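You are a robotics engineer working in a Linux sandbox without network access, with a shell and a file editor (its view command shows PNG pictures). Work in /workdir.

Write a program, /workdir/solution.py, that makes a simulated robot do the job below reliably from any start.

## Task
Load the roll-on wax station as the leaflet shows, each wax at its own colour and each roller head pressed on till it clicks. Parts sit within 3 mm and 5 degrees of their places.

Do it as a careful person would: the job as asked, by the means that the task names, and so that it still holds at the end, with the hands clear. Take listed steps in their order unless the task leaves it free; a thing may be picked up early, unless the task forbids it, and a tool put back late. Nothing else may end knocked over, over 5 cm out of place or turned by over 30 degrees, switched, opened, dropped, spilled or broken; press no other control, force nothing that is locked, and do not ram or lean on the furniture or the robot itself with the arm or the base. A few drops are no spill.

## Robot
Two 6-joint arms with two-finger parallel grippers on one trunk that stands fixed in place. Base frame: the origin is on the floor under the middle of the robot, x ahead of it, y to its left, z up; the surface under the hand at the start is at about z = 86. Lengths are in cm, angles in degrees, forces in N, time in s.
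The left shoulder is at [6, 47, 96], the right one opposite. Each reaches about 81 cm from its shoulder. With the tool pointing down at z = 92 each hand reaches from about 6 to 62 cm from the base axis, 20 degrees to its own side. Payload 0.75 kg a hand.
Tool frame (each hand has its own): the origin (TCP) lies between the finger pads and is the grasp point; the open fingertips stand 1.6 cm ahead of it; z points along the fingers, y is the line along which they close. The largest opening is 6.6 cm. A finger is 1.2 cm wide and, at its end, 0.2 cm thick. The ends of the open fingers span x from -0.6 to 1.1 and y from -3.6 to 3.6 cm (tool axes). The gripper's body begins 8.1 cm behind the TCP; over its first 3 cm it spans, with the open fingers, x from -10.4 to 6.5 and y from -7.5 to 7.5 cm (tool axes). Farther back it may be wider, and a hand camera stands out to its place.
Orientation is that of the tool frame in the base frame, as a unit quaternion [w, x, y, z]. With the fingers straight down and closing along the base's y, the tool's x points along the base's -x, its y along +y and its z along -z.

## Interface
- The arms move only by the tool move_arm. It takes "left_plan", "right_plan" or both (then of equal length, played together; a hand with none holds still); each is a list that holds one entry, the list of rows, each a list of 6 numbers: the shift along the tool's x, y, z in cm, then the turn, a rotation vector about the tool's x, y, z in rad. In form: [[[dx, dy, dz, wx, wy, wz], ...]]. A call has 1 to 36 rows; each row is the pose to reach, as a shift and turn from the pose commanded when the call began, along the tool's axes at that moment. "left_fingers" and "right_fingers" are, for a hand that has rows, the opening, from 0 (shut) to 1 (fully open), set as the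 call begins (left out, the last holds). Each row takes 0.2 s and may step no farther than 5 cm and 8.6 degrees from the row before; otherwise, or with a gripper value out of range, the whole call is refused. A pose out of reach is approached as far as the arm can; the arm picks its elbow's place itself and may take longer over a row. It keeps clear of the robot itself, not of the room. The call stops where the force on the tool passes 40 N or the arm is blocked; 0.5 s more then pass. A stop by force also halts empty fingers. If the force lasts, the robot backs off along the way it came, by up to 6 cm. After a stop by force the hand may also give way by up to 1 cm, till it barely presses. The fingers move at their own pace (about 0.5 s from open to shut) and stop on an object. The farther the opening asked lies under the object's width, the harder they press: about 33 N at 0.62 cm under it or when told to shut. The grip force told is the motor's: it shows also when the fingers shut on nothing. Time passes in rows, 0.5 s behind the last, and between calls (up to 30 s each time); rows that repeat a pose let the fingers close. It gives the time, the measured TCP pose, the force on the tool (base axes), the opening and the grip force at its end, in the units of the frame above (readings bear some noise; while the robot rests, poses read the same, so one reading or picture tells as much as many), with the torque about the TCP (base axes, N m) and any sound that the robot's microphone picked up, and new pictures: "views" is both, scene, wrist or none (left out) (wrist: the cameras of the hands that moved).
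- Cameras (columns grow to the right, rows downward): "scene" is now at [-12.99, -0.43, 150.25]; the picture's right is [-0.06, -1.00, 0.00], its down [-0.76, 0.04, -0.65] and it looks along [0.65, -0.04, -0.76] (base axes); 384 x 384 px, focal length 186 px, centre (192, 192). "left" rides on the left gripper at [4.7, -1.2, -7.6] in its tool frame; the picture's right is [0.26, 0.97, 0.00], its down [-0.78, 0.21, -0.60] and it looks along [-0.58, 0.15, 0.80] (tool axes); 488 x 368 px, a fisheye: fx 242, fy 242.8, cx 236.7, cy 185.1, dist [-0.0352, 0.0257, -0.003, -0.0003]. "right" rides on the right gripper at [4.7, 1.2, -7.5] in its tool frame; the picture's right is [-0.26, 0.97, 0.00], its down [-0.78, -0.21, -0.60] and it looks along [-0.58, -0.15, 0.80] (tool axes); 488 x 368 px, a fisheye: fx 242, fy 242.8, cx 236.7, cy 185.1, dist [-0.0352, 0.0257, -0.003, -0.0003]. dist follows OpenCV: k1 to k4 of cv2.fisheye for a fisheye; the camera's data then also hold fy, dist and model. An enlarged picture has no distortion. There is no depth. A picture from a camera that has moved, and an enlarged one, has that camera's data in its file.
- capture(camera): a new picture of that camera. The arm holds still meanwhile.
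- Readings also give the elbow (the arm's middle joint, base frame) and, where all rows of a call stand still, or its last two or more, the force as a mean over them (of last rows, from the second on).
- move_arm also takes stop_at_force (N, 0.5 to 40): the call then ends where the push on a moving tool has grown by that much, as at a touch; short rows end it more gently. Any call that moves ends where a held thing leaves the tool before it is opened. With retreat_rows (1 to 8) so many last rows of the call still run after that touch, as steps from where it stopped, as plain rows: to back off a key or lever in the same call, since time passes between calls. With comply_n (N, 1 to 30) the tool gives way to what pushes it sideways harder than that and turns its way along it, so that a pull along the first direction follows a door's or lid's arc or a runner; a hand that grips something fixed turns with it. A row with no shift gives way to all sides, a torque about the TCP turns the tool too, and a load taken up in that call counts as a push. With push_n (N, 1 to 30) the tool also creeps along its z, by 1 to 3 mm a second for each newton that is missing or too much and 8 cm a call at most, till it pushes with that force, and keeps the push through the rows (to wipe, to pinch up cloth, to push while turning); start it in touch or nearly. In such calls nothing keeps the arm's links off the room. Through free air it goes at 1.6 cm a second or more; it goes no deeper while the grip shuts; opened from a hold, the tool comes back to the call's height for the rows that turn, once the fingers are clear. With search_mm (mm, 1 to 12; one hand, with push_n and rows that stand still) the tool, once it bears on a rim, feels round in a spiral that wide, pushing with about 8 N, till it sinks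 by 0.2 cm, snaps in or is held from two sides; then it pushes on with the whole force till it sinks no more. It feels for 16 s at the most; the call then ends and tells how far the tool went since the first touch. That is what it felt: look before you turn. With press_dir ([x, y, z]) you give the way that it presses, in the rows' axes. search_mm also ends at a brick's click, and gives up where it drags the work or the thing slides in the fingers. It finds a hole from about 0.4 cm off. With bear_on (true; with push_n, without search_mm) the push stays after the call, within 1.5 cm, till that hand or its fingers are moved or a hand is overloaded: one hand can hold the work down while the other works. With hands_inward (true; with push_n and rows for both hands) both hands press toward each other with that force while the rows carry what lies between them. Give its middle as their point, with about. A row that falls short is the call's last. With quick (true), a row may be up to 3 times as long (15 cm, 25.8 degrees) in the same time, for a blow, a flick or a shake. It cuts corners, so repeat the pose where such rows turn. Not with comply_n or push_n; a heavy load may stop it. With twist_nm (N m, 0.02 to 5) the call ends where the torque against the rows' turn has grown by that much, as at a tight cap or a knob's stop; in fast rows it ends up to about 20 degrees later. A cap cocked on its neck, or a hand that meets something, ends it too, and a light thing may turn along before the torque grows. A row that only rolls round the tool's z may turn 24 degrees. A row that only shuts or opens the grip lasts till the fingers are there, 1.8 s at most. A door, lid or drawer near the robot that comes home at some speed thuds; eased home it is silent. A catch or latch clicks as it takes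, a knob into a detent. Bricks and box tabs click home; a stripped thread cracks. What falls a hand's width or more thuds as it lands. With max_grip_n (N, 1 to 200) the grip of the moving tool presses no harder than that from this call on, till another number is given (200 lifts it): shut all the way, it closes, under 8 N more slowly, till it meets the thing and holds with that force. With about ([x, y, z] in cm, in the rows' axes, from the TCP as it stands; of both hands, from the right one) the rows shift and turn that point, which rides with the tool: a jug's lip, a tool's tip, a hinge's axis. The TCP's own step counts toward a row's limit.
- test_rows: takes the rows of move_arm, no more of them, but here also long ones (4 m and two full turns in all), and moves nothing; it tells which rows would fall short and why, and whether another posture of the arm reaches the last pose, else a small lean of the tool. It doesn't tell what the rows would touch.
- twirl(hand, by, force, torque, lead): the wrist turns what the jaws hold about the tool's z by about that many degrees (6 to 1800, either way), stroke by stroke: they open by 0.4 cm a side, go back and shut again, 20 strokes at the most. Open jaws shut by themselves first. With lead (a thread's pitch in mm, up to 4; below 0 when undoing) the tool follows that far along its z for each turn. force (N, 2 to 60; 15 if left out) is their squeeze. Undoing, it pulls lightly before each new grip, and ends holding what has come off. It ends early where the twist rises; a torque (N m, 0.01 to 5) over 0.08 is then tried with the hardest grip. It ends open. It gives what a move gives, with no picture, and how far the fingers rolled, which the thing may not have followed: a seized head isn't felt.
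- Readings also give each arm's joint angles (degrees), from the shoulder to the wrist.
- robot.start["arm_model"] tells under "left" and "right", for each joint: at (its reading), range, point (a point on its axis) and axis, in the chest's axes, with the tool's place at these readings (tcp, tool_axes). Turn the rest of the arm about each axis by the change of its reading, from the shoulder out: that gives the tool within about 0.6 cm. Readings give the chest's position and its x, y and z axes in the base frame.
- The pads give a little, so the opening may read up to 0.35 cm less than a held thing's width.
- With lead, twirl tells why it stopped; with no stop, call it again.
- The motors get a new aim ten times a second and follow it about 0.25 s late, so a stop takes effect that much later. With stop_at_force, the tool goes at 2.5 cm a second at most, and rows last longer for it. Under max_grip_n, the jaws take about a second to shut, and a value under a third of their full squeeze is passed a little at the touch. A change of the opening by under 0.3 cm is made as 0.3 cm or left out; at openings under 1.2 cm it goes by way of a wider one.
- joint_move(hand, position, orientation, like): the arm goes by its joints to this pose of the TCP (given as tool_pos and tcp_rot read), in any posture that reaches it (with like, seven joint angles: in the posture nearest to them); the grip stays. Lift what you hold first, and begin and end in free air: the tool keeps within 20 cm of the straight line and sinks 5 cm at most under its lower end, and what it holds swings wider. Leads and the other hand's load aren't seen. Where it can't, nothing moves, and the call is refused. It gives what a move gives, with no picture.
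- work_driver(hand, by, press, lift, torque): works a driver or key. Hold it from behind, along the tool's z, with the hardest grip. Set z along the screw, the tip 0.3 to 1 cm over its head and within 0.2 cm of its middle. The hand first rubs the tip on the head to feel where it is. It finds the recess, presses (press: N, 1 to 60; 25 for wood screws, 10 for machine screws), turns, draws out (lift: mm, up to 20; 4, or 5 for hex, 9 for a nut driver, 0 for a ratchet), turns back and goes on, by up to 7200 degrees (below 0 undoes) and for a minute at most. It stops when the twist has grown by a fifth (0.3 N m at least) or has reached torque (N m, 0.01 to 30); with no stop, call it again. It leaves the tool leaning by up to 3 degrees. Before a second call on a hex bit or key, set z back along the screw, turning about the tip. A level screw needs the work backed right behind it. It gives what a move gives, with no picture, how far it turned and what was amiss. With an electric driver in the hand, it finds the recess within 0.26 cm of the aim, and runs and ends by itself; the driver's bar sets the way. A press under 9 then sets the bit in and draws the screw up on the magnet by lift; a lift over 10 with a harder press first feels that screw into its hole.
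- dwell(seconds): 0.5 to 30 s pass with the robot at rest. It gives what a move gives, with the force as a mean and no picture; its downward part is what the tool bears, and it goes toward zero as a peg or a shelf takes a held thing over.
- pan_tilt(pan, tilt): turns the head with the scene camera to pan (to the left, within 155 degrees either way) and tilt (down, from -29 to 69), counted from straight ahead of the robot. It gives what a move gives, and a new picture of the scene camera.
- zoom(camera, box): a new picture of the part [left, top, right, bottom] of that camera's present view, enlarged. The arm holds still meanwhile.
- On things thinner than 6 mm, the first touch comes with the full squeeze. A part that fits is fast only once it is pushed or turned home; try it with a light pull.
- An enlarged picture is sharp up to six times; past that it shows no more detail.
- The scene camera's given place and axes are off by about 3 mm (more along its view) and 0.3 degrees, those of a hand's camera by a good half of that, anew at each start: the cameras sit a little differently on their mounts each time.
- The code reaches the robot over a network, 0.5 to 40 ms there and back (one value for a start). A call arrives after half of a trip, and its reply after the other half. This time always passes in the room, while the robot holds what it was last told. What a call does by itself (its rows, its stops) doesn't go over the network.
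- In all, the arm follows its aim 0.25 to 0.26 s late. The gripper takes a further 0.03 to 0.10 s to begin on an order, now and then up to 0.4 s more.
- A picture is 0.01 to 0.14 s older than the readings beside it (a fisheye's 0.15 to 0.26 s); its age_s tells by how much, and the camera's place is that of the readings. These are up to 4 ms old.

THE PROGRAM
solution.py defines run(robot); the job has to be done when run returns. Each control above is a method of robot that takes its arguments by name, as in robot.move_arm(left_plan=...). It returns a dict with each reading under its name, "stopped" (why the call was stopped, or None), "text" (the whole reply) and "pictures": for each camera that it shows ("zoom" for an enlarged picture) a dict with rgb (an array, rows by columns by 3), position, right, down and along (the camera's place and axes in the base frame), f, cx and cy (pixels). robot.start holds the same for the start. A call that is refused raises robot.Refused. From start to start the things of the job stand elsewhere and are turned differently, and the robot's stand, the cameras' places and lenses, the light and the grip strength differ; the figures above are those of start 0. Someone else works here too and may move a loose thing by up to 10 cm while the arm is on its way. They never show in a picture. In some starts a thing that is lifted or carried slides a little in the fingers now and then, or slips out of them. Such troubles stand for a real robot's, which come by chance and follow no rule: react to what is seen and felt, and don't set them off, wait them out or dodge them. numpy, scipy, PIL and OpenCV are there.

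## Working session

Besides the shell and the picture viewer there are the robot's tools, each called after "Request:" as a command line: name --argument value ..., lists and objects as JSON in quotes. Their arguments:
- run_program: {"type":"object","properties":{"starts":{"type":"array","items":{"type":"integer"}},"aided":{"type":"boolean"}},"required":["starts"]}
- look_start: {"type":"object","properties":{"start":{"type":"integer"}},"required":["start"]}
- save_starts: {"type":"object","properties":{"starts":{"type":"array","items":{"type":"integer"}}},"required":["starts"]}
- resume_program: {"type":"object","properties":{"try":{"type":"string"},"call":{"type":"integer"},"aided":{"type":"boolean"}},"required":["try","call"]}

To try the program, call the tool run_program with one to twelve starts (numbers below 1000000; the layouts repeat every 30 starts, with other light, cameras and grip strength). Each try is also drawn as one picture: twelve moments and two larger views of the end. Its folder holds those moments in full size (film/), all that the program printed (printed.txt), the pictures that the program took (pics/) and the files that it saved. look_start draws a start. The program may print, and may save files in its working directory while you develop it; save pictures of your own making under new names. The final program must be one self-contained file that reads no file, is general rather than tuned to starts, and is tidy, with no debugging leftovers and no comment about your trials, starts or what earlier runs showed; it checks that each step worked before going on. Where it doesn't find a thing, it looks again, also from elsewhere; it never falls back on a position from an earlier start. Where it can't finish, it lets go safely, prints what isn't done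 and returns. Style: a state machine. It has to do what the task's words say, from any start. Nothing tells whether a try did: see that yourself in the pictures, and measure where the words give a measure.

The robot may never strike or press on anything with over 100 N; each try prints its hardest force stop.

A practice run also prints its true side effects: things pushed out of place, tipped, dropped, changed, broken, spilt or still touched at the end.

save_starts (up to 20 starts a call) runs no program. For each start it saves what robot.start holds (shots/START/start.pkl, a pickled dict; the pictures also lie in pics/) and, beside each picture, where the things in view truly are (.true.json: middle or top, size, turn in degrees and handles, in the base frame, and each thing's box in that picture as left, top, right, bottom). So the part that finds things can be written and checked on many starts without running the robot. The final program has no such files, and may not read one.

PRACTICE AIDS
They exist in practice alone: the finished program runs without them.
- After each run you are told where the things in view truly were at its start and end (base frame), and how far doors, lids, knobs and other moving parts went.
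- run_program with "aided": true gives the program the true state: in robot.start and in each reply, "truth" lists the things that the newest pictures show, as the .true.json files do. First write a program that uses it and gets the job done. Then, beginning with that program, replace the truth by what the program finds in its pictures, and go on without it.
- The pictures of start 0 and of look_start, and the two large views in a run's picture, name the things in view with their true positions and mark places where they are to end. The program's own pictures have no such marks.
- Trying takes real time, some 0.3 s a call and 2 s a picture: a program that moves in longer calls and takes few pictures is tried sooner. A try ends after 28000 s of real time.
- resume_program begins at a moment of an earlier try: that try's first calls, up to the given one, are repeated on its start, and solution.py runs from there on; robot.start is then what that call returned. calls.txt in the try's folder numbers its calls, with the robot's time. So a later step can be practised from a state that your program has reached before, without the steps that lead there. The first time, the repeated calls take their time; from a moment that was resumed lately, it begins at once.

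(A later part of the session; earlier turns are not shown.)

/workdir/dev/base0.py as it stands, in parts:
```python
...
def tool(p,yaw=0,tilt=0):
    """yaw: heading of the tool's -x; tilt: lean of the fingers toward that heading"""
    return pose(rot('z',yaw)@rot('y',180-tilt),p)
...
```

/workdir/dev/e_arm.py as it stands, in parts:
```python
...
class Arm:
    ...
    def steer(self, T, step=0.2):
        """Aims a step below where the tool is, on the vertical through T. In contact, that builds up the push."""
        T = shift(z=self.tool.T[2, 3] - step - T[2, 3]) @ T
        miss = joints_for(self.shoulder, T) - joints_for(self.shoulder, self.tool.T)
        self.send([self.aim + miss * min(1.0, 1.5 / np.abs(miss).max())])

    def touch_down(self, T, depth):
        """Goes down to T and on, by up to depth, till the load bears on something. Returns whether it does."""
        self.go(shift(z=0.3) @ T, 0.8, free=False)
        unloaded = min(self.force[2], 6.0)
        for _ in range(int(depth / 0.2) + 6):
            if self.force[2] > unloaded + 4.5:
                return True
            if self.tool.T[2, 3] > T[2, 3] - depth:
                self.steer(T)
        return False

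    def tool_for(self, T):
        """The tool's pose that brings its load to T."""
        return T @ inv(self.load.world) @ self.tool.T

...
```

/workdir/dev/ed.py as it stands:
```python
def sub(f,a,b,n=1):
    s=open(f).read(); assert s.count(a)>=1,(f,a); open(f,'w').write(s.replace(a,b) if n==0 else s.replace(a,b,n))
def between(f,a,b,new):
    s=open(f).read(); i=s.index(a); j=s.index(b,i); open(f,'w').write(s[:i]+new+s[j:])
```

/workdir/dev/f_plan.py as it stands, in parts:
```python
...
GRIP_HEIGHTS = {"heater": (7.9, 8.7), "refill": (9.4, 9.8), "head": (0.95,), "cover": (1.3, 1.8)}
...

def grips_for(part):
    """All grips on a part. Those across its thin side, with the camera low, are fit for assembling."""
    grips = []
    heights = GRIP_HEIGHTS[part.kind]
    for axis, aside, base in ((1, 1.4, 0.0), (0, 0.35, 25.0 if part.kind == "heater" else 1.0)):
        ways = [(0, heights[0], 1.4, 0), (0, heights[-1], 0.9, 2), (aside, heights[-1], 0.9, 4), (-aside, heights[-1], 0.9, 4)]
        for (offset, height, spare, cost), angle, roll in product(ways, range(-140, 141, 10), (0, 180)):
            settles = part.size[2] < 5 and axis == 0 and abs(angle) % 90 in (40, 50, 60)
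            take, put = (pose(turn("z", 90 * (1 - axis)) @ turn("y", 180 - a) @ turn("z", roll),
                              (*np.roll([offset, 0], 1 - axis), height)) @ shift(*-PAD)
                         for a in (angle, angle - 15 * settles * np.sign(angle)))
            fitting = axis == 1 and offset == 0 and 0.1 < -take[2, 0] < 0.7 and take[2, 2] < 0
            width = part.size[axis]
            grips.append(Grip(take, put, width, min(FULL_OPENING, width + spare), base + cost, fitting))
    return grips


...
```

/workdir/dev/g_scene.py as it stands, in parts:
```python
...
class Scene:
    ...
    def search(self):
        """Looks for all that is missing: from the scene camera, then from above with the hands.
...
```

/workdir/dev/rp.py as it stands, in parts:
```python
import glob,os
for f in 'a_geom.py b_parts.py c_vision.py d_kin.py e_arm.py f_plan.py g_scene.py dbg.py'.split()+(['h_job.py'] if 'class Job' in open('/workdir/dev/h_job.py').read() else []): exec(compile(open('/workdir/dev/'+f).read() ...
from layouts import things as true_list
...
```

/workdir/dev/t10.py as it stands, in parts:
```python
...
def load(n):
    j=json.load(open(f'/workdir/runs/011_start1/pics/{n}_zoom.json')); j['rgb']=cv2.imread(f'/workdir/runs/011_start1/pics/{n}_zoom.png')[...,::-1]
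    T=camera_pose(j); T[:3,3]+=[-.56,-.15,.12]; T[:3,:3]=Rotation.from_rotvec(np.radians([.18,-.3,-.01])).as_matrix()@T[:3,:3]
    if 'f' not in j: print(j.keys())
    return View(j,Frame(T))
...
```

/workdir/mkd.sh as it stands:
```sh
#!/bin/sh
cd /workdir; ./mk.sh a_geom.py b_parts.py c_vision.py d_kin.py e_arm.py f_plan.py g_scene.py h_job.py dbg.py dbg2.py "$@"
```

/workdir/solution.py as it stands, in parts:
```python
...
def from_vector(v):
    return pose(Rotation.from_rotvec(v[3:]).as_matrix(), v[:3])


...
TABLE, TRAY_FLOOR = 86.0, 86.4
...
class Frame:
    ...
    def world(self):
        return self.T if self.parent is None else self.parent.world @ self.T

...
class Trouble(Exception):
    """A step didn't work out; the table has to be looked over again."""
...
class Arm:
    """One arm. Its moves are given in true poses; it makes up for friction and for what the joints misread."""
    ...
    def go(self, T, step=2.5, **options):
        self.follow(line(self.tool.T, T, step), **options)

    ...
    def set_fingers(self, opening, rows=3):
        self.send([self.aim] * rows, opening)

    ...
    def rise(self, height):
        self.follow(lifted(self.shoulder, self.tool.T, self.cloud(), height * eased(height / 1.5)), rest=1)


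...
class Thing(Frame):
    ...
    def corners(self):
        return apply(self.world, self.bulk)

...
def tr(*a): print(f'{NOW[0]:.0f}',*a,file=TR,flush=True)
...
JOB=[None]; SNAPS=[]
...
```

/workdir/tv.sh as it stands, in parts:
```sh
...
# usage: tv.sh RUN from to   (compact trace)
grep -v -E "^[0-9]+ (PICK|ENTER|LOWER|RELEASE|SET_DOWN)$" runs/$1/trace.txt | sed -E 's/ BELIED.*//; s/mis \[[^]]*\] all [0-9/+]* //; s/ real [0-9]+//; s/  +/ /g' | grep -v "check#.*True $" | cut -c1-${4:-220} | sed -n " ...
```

View /workdir/v/a.png

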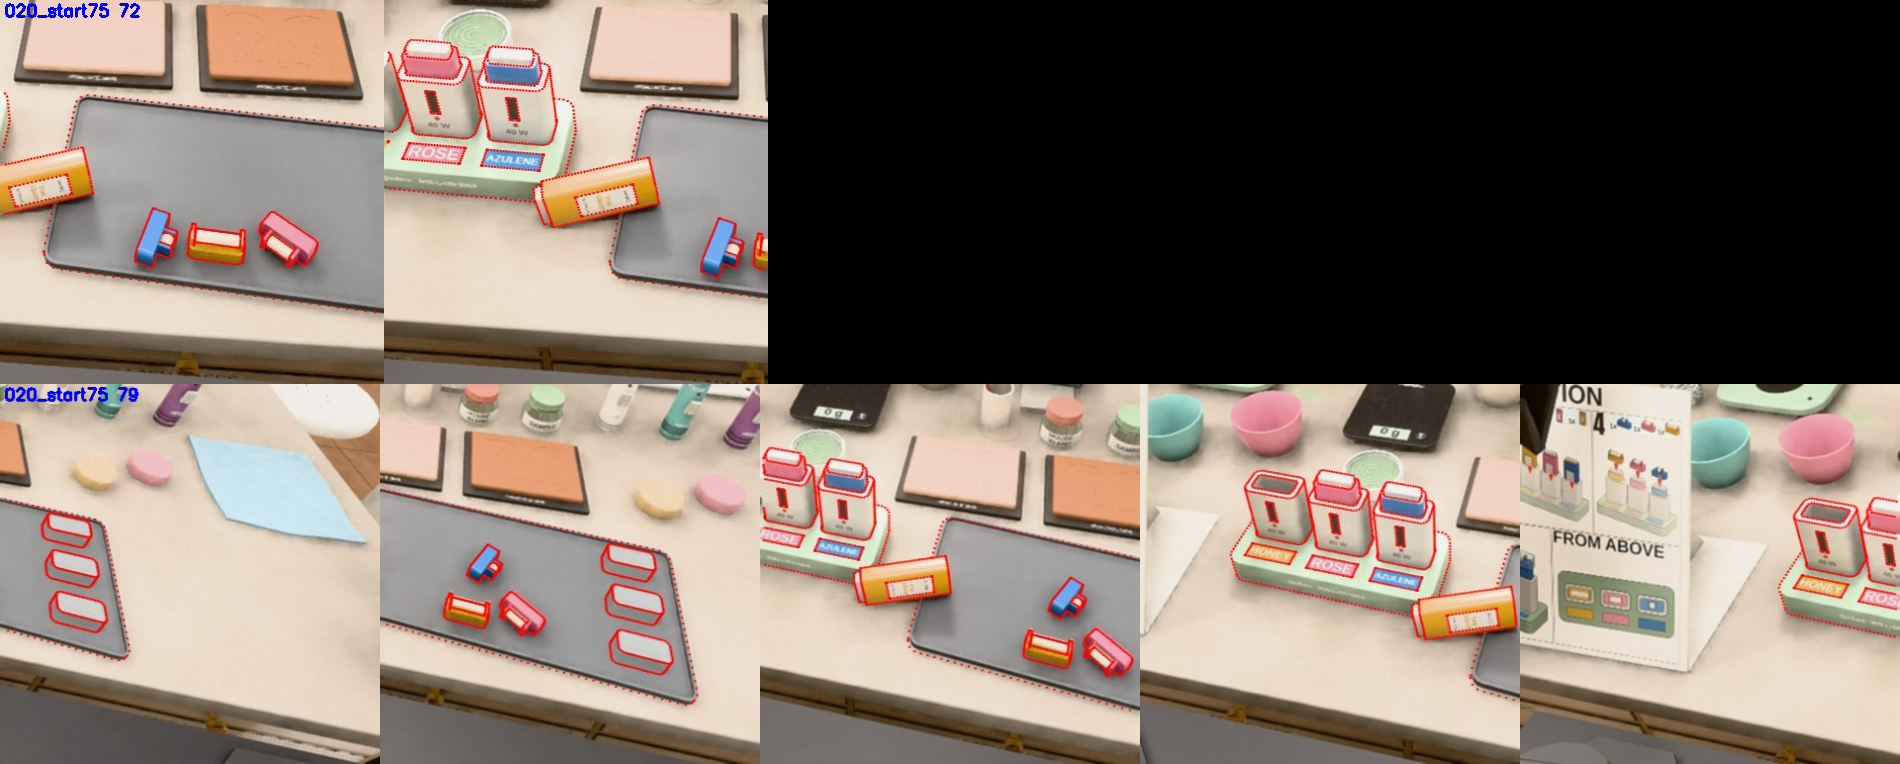

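```bash
cd /workdir; grep -B24 NOTOUCH runs/020_start75/trace.txt | head -12 | sed -E 's/ BELIED.*//; s/  +/ /g' | cut -c1-200; python3 - <<'E'
import pickle,numpy as np
np.set_printoptions(precision=1,suppress=True,linewidth=200)
L=pickle.load(open('/workdir/runs/020_start75/log.pkl','rb'))
for k,(n,r) in enumerate(L):
    if n=='move_arm' and 172<r['time_s']<185: print(k,r['time_s'],np.array(r['right_tool_pos']),np.array(r['right_joint angles']),np.array(r['right_contact_force']))
E
for r in 91 92; do grep -B7 -A9 "missed" runs/020_start$r/trace.txt | sed -E 's/ BELIED.*//; s/mis \[[^]]*\] //; s/  +/ /g' | cut -c1-200 | grep -v -E "^[0-9]+ [A-Z_]+$"; done
```

```text
135 go [.03 -.11 -2.01 -.37 -.19 -.02] F [-1.8 .1 -5.1] w 3.63
138 look#10 l mis [.7 .1 -.1 -1.9 .6 3.2] all 887/1340+765/848 | heater [-.06 -.01 -.02][-.2 -0 0] 145/149+149/158 | tool [-0 .02 .03][-0 .1 -.1] 54/90+52/96
138 check#11 True 
138 MOVE heater [39.59 -11.2 91.3] right to [42 2.02 86.4] tilt 30 w 3.7 cost 8.5 call 55 real 512
138 PICK
155 check#12 True hheat:110/181
155 look#13 r mis [-1.1 -.4 .3 2.7 .7 -2.7] all 418/506+1288/1396 | heater [-.02 .01 .02][.1 .2 -.1] 161/161+74/90 | tool [.13 .02 .2][-.4 .5 -.1] 56/93+0/0
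160 SET_DOWN
171 check#14 True hheat:82/123
171 look#15 r mis [-.9 -.9 1.5 2.2 -.1 -2.8] all 404/521+910/970 | tool [.21 .08 .21][.3 .1 -.1] 14/60+78/92 | hold [-.08 -.01 -.03][.2 0 .1] 166/168+124/124
175 go [-.03 .04 .4 -.09 -.05 -.02] F [19 20.8 .5] w 3.63
176 steer [-.01 -.05 .26 -.09 -.05 -.03] F [17.4 20.7 .2] w 3.63
73 174.2 [41.9  2.4 95.9] [ 48.   39.    0.   55.1  20.4  64.7 -46.6] [10.8 12.1  2.3]
74 175.1 [42.   2.4 95.7] [ 48.   38.8   0.   56.   20.5  63.6 -46.6] [19.  20.8  0.5]
75 175.8 [42.   2.3 95.5] [ 48.   38.8   0.   56.4  20.6  63.4 -46.8] [17.4 20.7  0.2]
76 176.5 [42.   2.3 95.4] [ 48.   38.8   0.   56.7  20.7  63.  -47. ] [16.  19.3  0.3]
77 177.2 [42.1  2.3 95.5] [ 47.7  38.8   0.   56.7  21.3  62.9 -47.5] [14.2 15.9  0.5]
78 177.9 [42.2  2.3 95.5] [ 47.7  38.7   0.   56.7  21.2  62.9 -47.5] [ 9.7 10.9 -1.2]
79 178.7 [41.9  2.4 95.3] [ 48.2  38.7   0.   56.9  20.3  62.7 -46.4] [ 5.8  6.9 -2. ]
80 179.4 [42.   2.4 95.4] [ 48.1  38.7   0.   56.9  20.8  62.7 -47.5] [ 8.8 10.5  1.7]
81 180.1 [42.   2.4 95.3] [ 48.   38.7   0.   56.9  20.8  62.6 -47.3] [2.  2.6 0.3]
82 180.8 [41.9  2.2 95.3] [ 47.9  38.7   0.   56.9  20.8  63.2 -46.8] [-10.6 -11.9  -4.9]
83 181.5 [42.   2.3 95.4] [ 47.9  38.7   0.   56.8  20.8  62.8 -47. ] [-2.5 -3.1  0.5]
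84 182.3 [42.1  2.4 95.4] [ 47.9  38.7   0.   56.8  20.8  62.6 -47.2] [-0.1 -0.7  1.8]
85 183.0 [42.1  2.4 95.2] [ 47.9  38.9   0.   56.8  20.9  62.6 -47.3] [3.4 4.7 3.8]
86 183.7 [42.1  2.4 95.2] [ 47.9  38.9   0.   56.8  20.9  62.6 -47.4] [-8.2 -8.6  0.2]
87 184.5 [42.   2.4 95.2] [ 47.8  38.9   0.   56.8  21.1  62.8 -47.7] [-8.3 -8.9  1.3]
516 look#67 l all 373/480+648/755 | refill [-.05 .01 .09][.4 -0 -.5] 62/72+55/55 | tool [-.02 -.04 -.11][-.1 -.1 -.1] 51/90+28/43
516 check#68 True arefi:72/106
516 MOVE azulene head [34.16 7.82 87.79] left final [42.14 20.95 99.31] tilt 20 w 2.2 cost 1.6 call 347 real 966
530 check#69 True 
530 look#70 l all 410/555+449/504 | head [-.01 .01 .01][-0 0 -.1] 112/142+97/117 | tool [.29 -.3 -.13][-.2 -.3 .4] 49/90+52/52
536 LOST azulene head [34.15 7.81 87.8]
536 TROUBLE Trouble('missed the azulene head')
549 check#71 True arefi:72/106
551 find#72 ('refill', 'heater') missing []
557 down#73 right [.5 1.5 -2.9 -1 .9 2.6] 1124/1570
569 down#74 left [2.6 .1 0 -.9 1.8 1.4] 778/958
569 FOUND azulene head [41.02 2.52 87.88] up [-0 0 1]
569 find#75 ('heater', 'refill', 'head', 'cover') missing []
569 MOVE azulene head [41.02 2.52 87.88] left final [42.14 20.95 99.31] tilt 30 w 2.2 cost 1.9 call 373 real 1020
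957 look#121 l all 412/694+1013/1401 | cover [-.08 -.06 .02][-1.4 .5 .9] 105/116+108/122 | tool [-.02 -.03 .01][-0 .4 -.4] 51/92+42/59
957 check#122 True arefi:7/24 rhead:62/138 ahead:14/239
957 MOVE cover [45.68 -26.63 87.64] right to [36.82 .9 86.4] tilt 30 w 2.8 cost 5.6 call 712 real 1517
975 check#123 True arefi:7/24 rhead:69/139 ahead:6/253
975 look#124 r all 301/411+409/533 | cover [.18 -.06 0][-.1 -.3 .3] 112/116+110/129 | tool [-.04 .13 .09][.3 -.3 -.3] 55/95+96/96
980 LOST cover [45.72 -26.45 87.64]
980 TROUBLE Trouble('missed the cover')
993 check#125 True arefi:7/24 rhead:65/139 ahead:9/253
995 find#126 ('refill', 'heater') missing []
998 down#127 right [.5 .4 -.3 -2.6 -1.7 -.5] 178/203
1009 down#128 left [1.3 .3 -.9 -1.8 .1 2.8] 429/676
1009 FOUND cover [46.55 -17.31 87.74] up [-0 -0 1]
1009 find#129 ('heater', 'refill', 'head', 'cover') missing []
1009 MOVE cover [46.55 -17.31 87.74] right to [36.82 .9 86.4] tilt 30 w 2.8 cost 5.3 call 737 real 1570
```

```bash
cd /workdir/dev; python3 - <<'E'
from ed import *
between('e_arm.py','        for _ in range(int(depth / 0.2) + 6):','    def tool_for','''        for _ in range(int(depth / 0.2) + 20):
            if self.force[2] > unloaded + 4.5 or self.tool.T[2, 3] < T[2, 3] - depth:
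                break
            self.steer(T)
        return self.force[2] > unloaded + 4.5

''')
between('f_plan.py','def grips_for(part):','            settles =','''def grips_for(part):
    """All grips on a part. Those across its thin side near its top, with the camera low, are fit for assembling."""
    grips = []
    heights = GRIP_HEIGHTS[part.kind]
    for axis, aside, base in ((1, 1.4, 0.0), (0, 0.35, 25.0 if part.kind == "heater" else 1.0)):
        ways = [(0, heights[0], 1.4, 0), (0, heights[-1], 0.9, 2), (aside, heights[-1], 0.9, 4), (-aside, heights[-1], 0.9, 4)]
        ways = list(product(ways, range(-140, 141, 10)))
        if part.size[2] > 5 and not part.upright:       # a long part that lies can also be taken by its middle or foot
            ways += product([(0, 5.5, 1.2, 4), (0, 2.0, 1.2, 6)], (*range(-120, -50, 10), *range(60, 130, 10)))
        for ((offset, height, spare, cost), angle), roll in product(ways, (0, 180)):
''')
sub('f_plan.py','fitting = axis == 1 and offset == 0 and 0.1','fitting = axis == 1 and offset == 0 and height in heights and 0.1')
E
OMP_NUM_THREADS=1 python3 y5.py 020_start75 999 | tail -3;  OMP_NUM_THREADS=1 python3 y5.py 019_start75 36 | grep -v "route from"
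```

```text
1 0 83 0.4 [-30 7 95 18 88 -120] start inf route from park True
1 0 88 1.6 [-16 -0 102 -10 76 79] start inf route from park True
(np.float64(18.164680168714828), 'left', array([28.4, 4.37, 88.9]), False) 10.166258573532104
dock [38.46 26.35 87.69] yaw -92 up [-0 -0 1]
tray [33.85 -13.24 86.46] yaw 86 up [-0 -0 1]
honey refill [32.99 -18.14 92] yaw 86 up [0 -0 1]
rose refill [34.52 1.44 92] yaw 85 up [0 -0 1]
azulene refill [33.77 -8.36 91.99] yaw 85 up [-0 -0 1]
heater [39.48 26.29 92.31] yaw 88 up [0 0 1]
heater [41.87 -3 88.26] yaw 159 up [-.08 1 -.01]
heater [39.17 18.3 92.29] yaw 88 up [0 0 1]
honey head [27.67 -7.88 87.8] yaw 85 up [0 .01 1]
rose head [28.27 -14.09 87.49] yaw -128 up [0 1 -0]
azulene head [27.81 -2.64 87.47] yaw -18 up [0 1 -0]
cover [26.52 -27.46 87.66] yaw 85 up [-0 -0 1]
cover [32.71 -27.95 87.65] yaw 85 up [0 0 1]
cover [38.97 -28.41 87.68] yaw 86 up [-0 -.03 1]
tray [22.02 -34.48 86] [45.67 8 86.92]
seat [39.77 34.3 87.43]
heater start grips [0 0] [inf inf]
seat grips [[7, 0], [7, 0]] [[0.20139864087104797, inf], [0.20139864087104797, inf]]
None 3.5000100135803223
```

```bash
cd /workdir; for r in runs/017_*; do echo "$(basename $r): $(tail -2 $r/printed.txt | head -1 | cut -c1-60)"; grep -E "DROP|FOUND" $r/trace.txt | cut -c1-100 | sed 's/^/    /' | head -8; done; grep -h "MOVE heater.*w 6.5" runs/01[4-7]_*/trace.txt | cut -c1-140; grep -B2 -A3 "left the tool" runs/020_start97/trace.txt | cut -c1-150 | head; grep FOUND runs/020_start97/trace.txt
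```

```text
017_start1: Not done: honey cover, rose cover, azulene cover
    163 DROP heater [44.17 .63 95.53] low 3.8 up [.31 .03 .95]
    178   FOUND heater [43.74 2.68 91.28] up [0 -.01 1]
    471 DROP rose refill [40.39 6.03 96.12] low 4.0 up [-.26 -.07 .96]
    487   FOUND rose refill [40.81 4.43 91.99] up [0 -0 1]
    855 DROP cover [42.02 11.97 107.1] low 19.5 up [-.1 -.02 .99]
    995   FOUND cover [68.13 32.47 87.08] up [.02 .01 1]
    1064   FOUND cover [37.85 -15.64 87.59] up [0 -.02 1]
017_start12: Not done: honey refill, honey head, honey cover, rose refill
    157 DROP heater [44.49 2.23 105.21] low 13.9 up [-.09 -.08 .99]
    172   FOUND heater [51.6 -.36 88.08] up [.01 1 .02]
017_start15: Not done: honey cover, rose cover, azulene cover
    221 DROP heater [39.27 -10.8 97.47] low 5.7 up [.33 .02 .94]
    235   FOUND heater [38.09 -11.92 91.3] up [-.01 -0 1]
    457 DROP azulene refill [35.23 -6.86 96.42] low 4.4 up [.14 -.12 .98]
    473   FOUND azulene refill [36.7 -6.61 91.98] up [0 0 1]
    812   FOUND rose head [37.97 -18.7 87.47] up [0 1 0]
    1031 DROP cover [28.98 -2.5 92.59] low 4.5 up [-.26 -.09 .96]
    1064   FOUND cover [27.76 -5.12 87.96] up [-.01 .05 1]
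    1137   FOUND cover [27.99 -5.25 87.88] up [-.01 .05 1]
017_start16: The wax station is loaded.
    158 DROP heater [41.21 1.16 95.38] low 4.1 up [-.08 -.06 .99]
    174   FOUND heater [41.34 .41 91.29] up [0 -.01 1]
    365 DROP honey refill [33.01 -9.05 98.08] low 6.2 up [-.09 -.06 .99]
    381   FOUND honey refill [41.18 -18.32 89.01] up [-1 .03 .02]
    402   FOUND cover [39.27 -21.53 87.54] up [-.01 -.01 1]
    739 DROP cover [28 -17.74 90.33] low 2.4 up [-.23 -.03 .97]
    773   FOUND cover [28.77 -18.71 87.59] up [-.01 -.02 1]
017_start17: The wax station is loaded.
    163 DROP heater [41.62 -14.14 105.99] low 15.1 up [-.01 0 1]
    178   FOUND heater [41.66 -14.31 91.29] up [-0 -0 1]
    488 DROP rose refill [27.81 -13.57 96.72] low 5.0 up [-.03 .02 1]
    504   FOUND rose refill [21.69 -22.55 87.04] up [.05 1 -.03]
    521   FOUND rose head [31.8 -27.73 87.65] up [-0 0 1]
    807 DROP honey head [28.54 -10.45 90.85] low 2.8 up [-.22 -.09 .97]
    843   FOUND honey head [28.73 -12.63 87.45] up [.01 1 -.01]
017_start18: Not done: honey heater, honey refill, honey head, honey cove
    168 DROP heater [45.65 3.28 96.61] low 5.6 up [-.01 .04 1]
    184   FOUND heater [55.31 -.84 89.31] up [-1 .02 0]
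    286   FOUND rose refill [33.41 1.1 87.39] up [-.01 1 -.03]
    319   FOUND heater [43.89 2.79 88.28] up [0 1 -0]
    319   FOUND azulene head [31.34 -5 87.43] up [-0 1 .01]
    515 DROP rose refill [32.93 1.12 94.7] low 6.3 up [-.04 .97 -.22]
    534   FOUND rose refill [33.29 1.63 87.43] up [-.02 1 -.03]
    591   FOUND azulene head [31.36 -5 87.43] up [-0 1 .01]
017_start3: The wax station is loaded.
    390 DROP honey refill [41.67 11.6 109] low 16.8 up [.31 .08 .95]
    403   FOUND honey refill [39.76 12.17 92.04] up [-0 0 1]
    473 DROP azulene head [31.79 9 90.97] low 3.4 up [.08 -.01 1]
    506   FOUND azulene head [34.64 9.4 87.43] up [-0 1 .01]
    639   FOUND honey head [31.4 -3.36 87.45] up [0 1 0]
    935 DROP cover [37 -8.82 93.89] low 6.6 up [-.01 -0 1]
    968   FOUND cover [36.42 -9.69 87.92] up [-0 -.02 1]
017_start8: Not done: honey cover, rose cover, azulene cover
    325 DROP azulene refill [33.04 1.76 96.19] low 4.4 up [.04 -.07 1]
    340   FOUND azulene refill [34.42 11.42 88.88] up [-1 .01 -0]
    511 DROP honey head [25.65 1.88 92.95] low 4.5 up [.36 .76 .55]
    550   FOUND honey head [23.56 -6.45 87.68] up [-0 1 0]
    785   FOUND dock [33.75 35.55 87.65] up [0 .01 1]
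    823   FOUND dock [33.75 35.55 87.65] up [0 .01 1]
    861   FOUND dock [33.75 35.55 87.65] up [0 .01 1]
    900   FOUND dock [33.76 35.56 87.65] up [0 .01 1]
260 MOVE heater [45.14 -10.71 91.3] right to [44.29 2.44 86.4] tilt 30 w 6.5 cost 27.4 call 111 real 811
178 MOVE heater [43.74 2.68 91.28] left to [30.98 18.05 86] tilt 20 w 6.5 cost 18.7 call 87 real 517
646 MOVE heater [43.89 2.79 88.28] left to [32.73 41.82 87.85] tilt 20 w 6.5 cost 12.4 call 290 real 1249
707 MOVE heater [44.08 2.78 88.07] left to [32.73 41.82 87.85] tilt 21 w 6.5 cost 12.4 call 313 real 1350
533   look#62 r mis [-.1 .8 -1 -2.1 1.9 1.3] all 401/532+532/596 | refill [-.06 .01 .03][-.2 -.1 -.2] 149/187+149/167 | tool [.08 .09 -.14][-.4 -.8 -.
539 SET_DOWN
541 REPLY 366 stopped in row 7 (right hand): the held thing left the tool; the commanded pose is now the measured one {}
541 TROUBLE Trouble('the right arm stopped: stopped in row 7 (right hand): the held thing left the tool; the commanded pose is now the measured one')
541 RECOVER
542   LOST rose refill [44.01 -6.86 98.84]
551   check#63 True 
553   FOUND rose refill [43.98 -7.18 92.03] up [-0 0 1]
930   FOUND rose head [43.53 -4.18 87.89] up [-0 .01 1]
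```

```bash
cd /workdir; grep -l "left the tool" runs/*/printed.txt; for f in $(grep -l "left the tool" runs/*/trace.txt); do grep -A3 "TROUBLE.*left the tool" $f | cut -c1-90 | grep -v RECOVER | head -2; grep -B8 "TROUBLE.*left the tool" $f | grep MOVE | cut -c1-100; done; echo; grep -h "hold \[" runs/0{16,18,19,20}_*/trace.txt | python3 -c "
import sys,re,numpy as np
V=np.array([[float(x) for x in re.search(r'hold \[(.*?)\]',l).group(1).split()] for l in sys.stdin]); print(len(V),(abs(V[:,2])>.5).sum(),(abs(V[:,0])>.5).sum())"
```

```text
runs/015_start1/printed.txt
runs/016_start14/printed.txt
runs/020_start75/printed.txt
runs/020_start97/printed.txt
149 TROUBLE Trouble('the left arm stopped: stopped in row 6 (left hand): the held thing le
150   LOST heater [46.07 -2.89 95.66]
134 MOVE heater [46.25 -2.94 91.29] left final [43.57 28.28 87.41] tilt 40 w 3.7 cost 6.6 call 38 re
423 TROUBLE Trouble('the left arm stopped: stopped in row 6 (left hand): the held thing le
424   LOST azulene refill [31.97 3.54 97.28]
408 MOVE azulene refill [31.9 3.29 92] left final [30.79 42.26 89.03] tilt 20 w 2.2 cost 0.9 call 27
554 TROUBLE Trouble('the left arm stopped: stopped in row 8 (left hand): the held thing le
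555   LOST honey refill [32.82 2.26 100.08]
532 MOVE honey refill [32.79 2.06 92.01] left final [39.7 34.3 89.07] tilt 20 w 2.2 cost 0.5 call 36
541 TROUBLE Trouble('the right arm stopped: stopped in row 7 (right hand): the held thing 
542   LOST rose refill [44.01 -6.86 98.84]
517 MOVE rose refill [44.07 -6.71 92] right to [38.64 -4.16 86.4] tilt 30 w 2.2 cost 6.9 call 354 re

1618 15 4
```

```bash
cd /workdir/dev; cat > drop.py <<'E'
DROP={}
_travel=Arm.travel
def travel(arm,room,target,opening=None):
    j=JOB[0]
    if not DROP:
        DROP['rng']=rng=np.random.default_rng(int(abs(arm.robot.start['right_tool_pos'][0])*1000)+SEED)
        DROP['todo']={'refill':[int(rng.integers(0,2)),int(rng.integers(1,3))],str(rng.choice(['head','cover'])):[int(rng.integers(0,3))]}
    rng=DROP['rng']
    if arm.load and j.move.part is arm.load and DROP['todo'].get(arm.load.kind):
        todo=DROP['todo'][arm.load.kind]; todo[0]-=1
        if todo[0]<0:
            todo.pop(0)
            arm.rise(rng.uniform(5,9)); T=arm.tool.T@from_vector(np.r_[0,0,0,np.radians([rng.choice([-1,1])*rng.uniform(4,10),rng.uniform(-15,15),0])]); arm.go(T)
            tr('DROP',arm.load.name,arm.load.middle,'low',round(arm.load.corners[:,2].min()-TABLE,1),'up',arm.load.world[2,:3]); print('DROP',arm.load.name,arm.load.middle)
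            arm.set_fingers(arm.opening+1.5,5); arm.set_fingers(0.0,4)
            raise Trouble('dropped')
    return _travel(arm,room,target,opening)
Arm.travel=travel
SEED=1
E
cd ..; cp solution.py dev/old/plain020.py; ./mkd.sh drop.py
```

```text
(no output)
```

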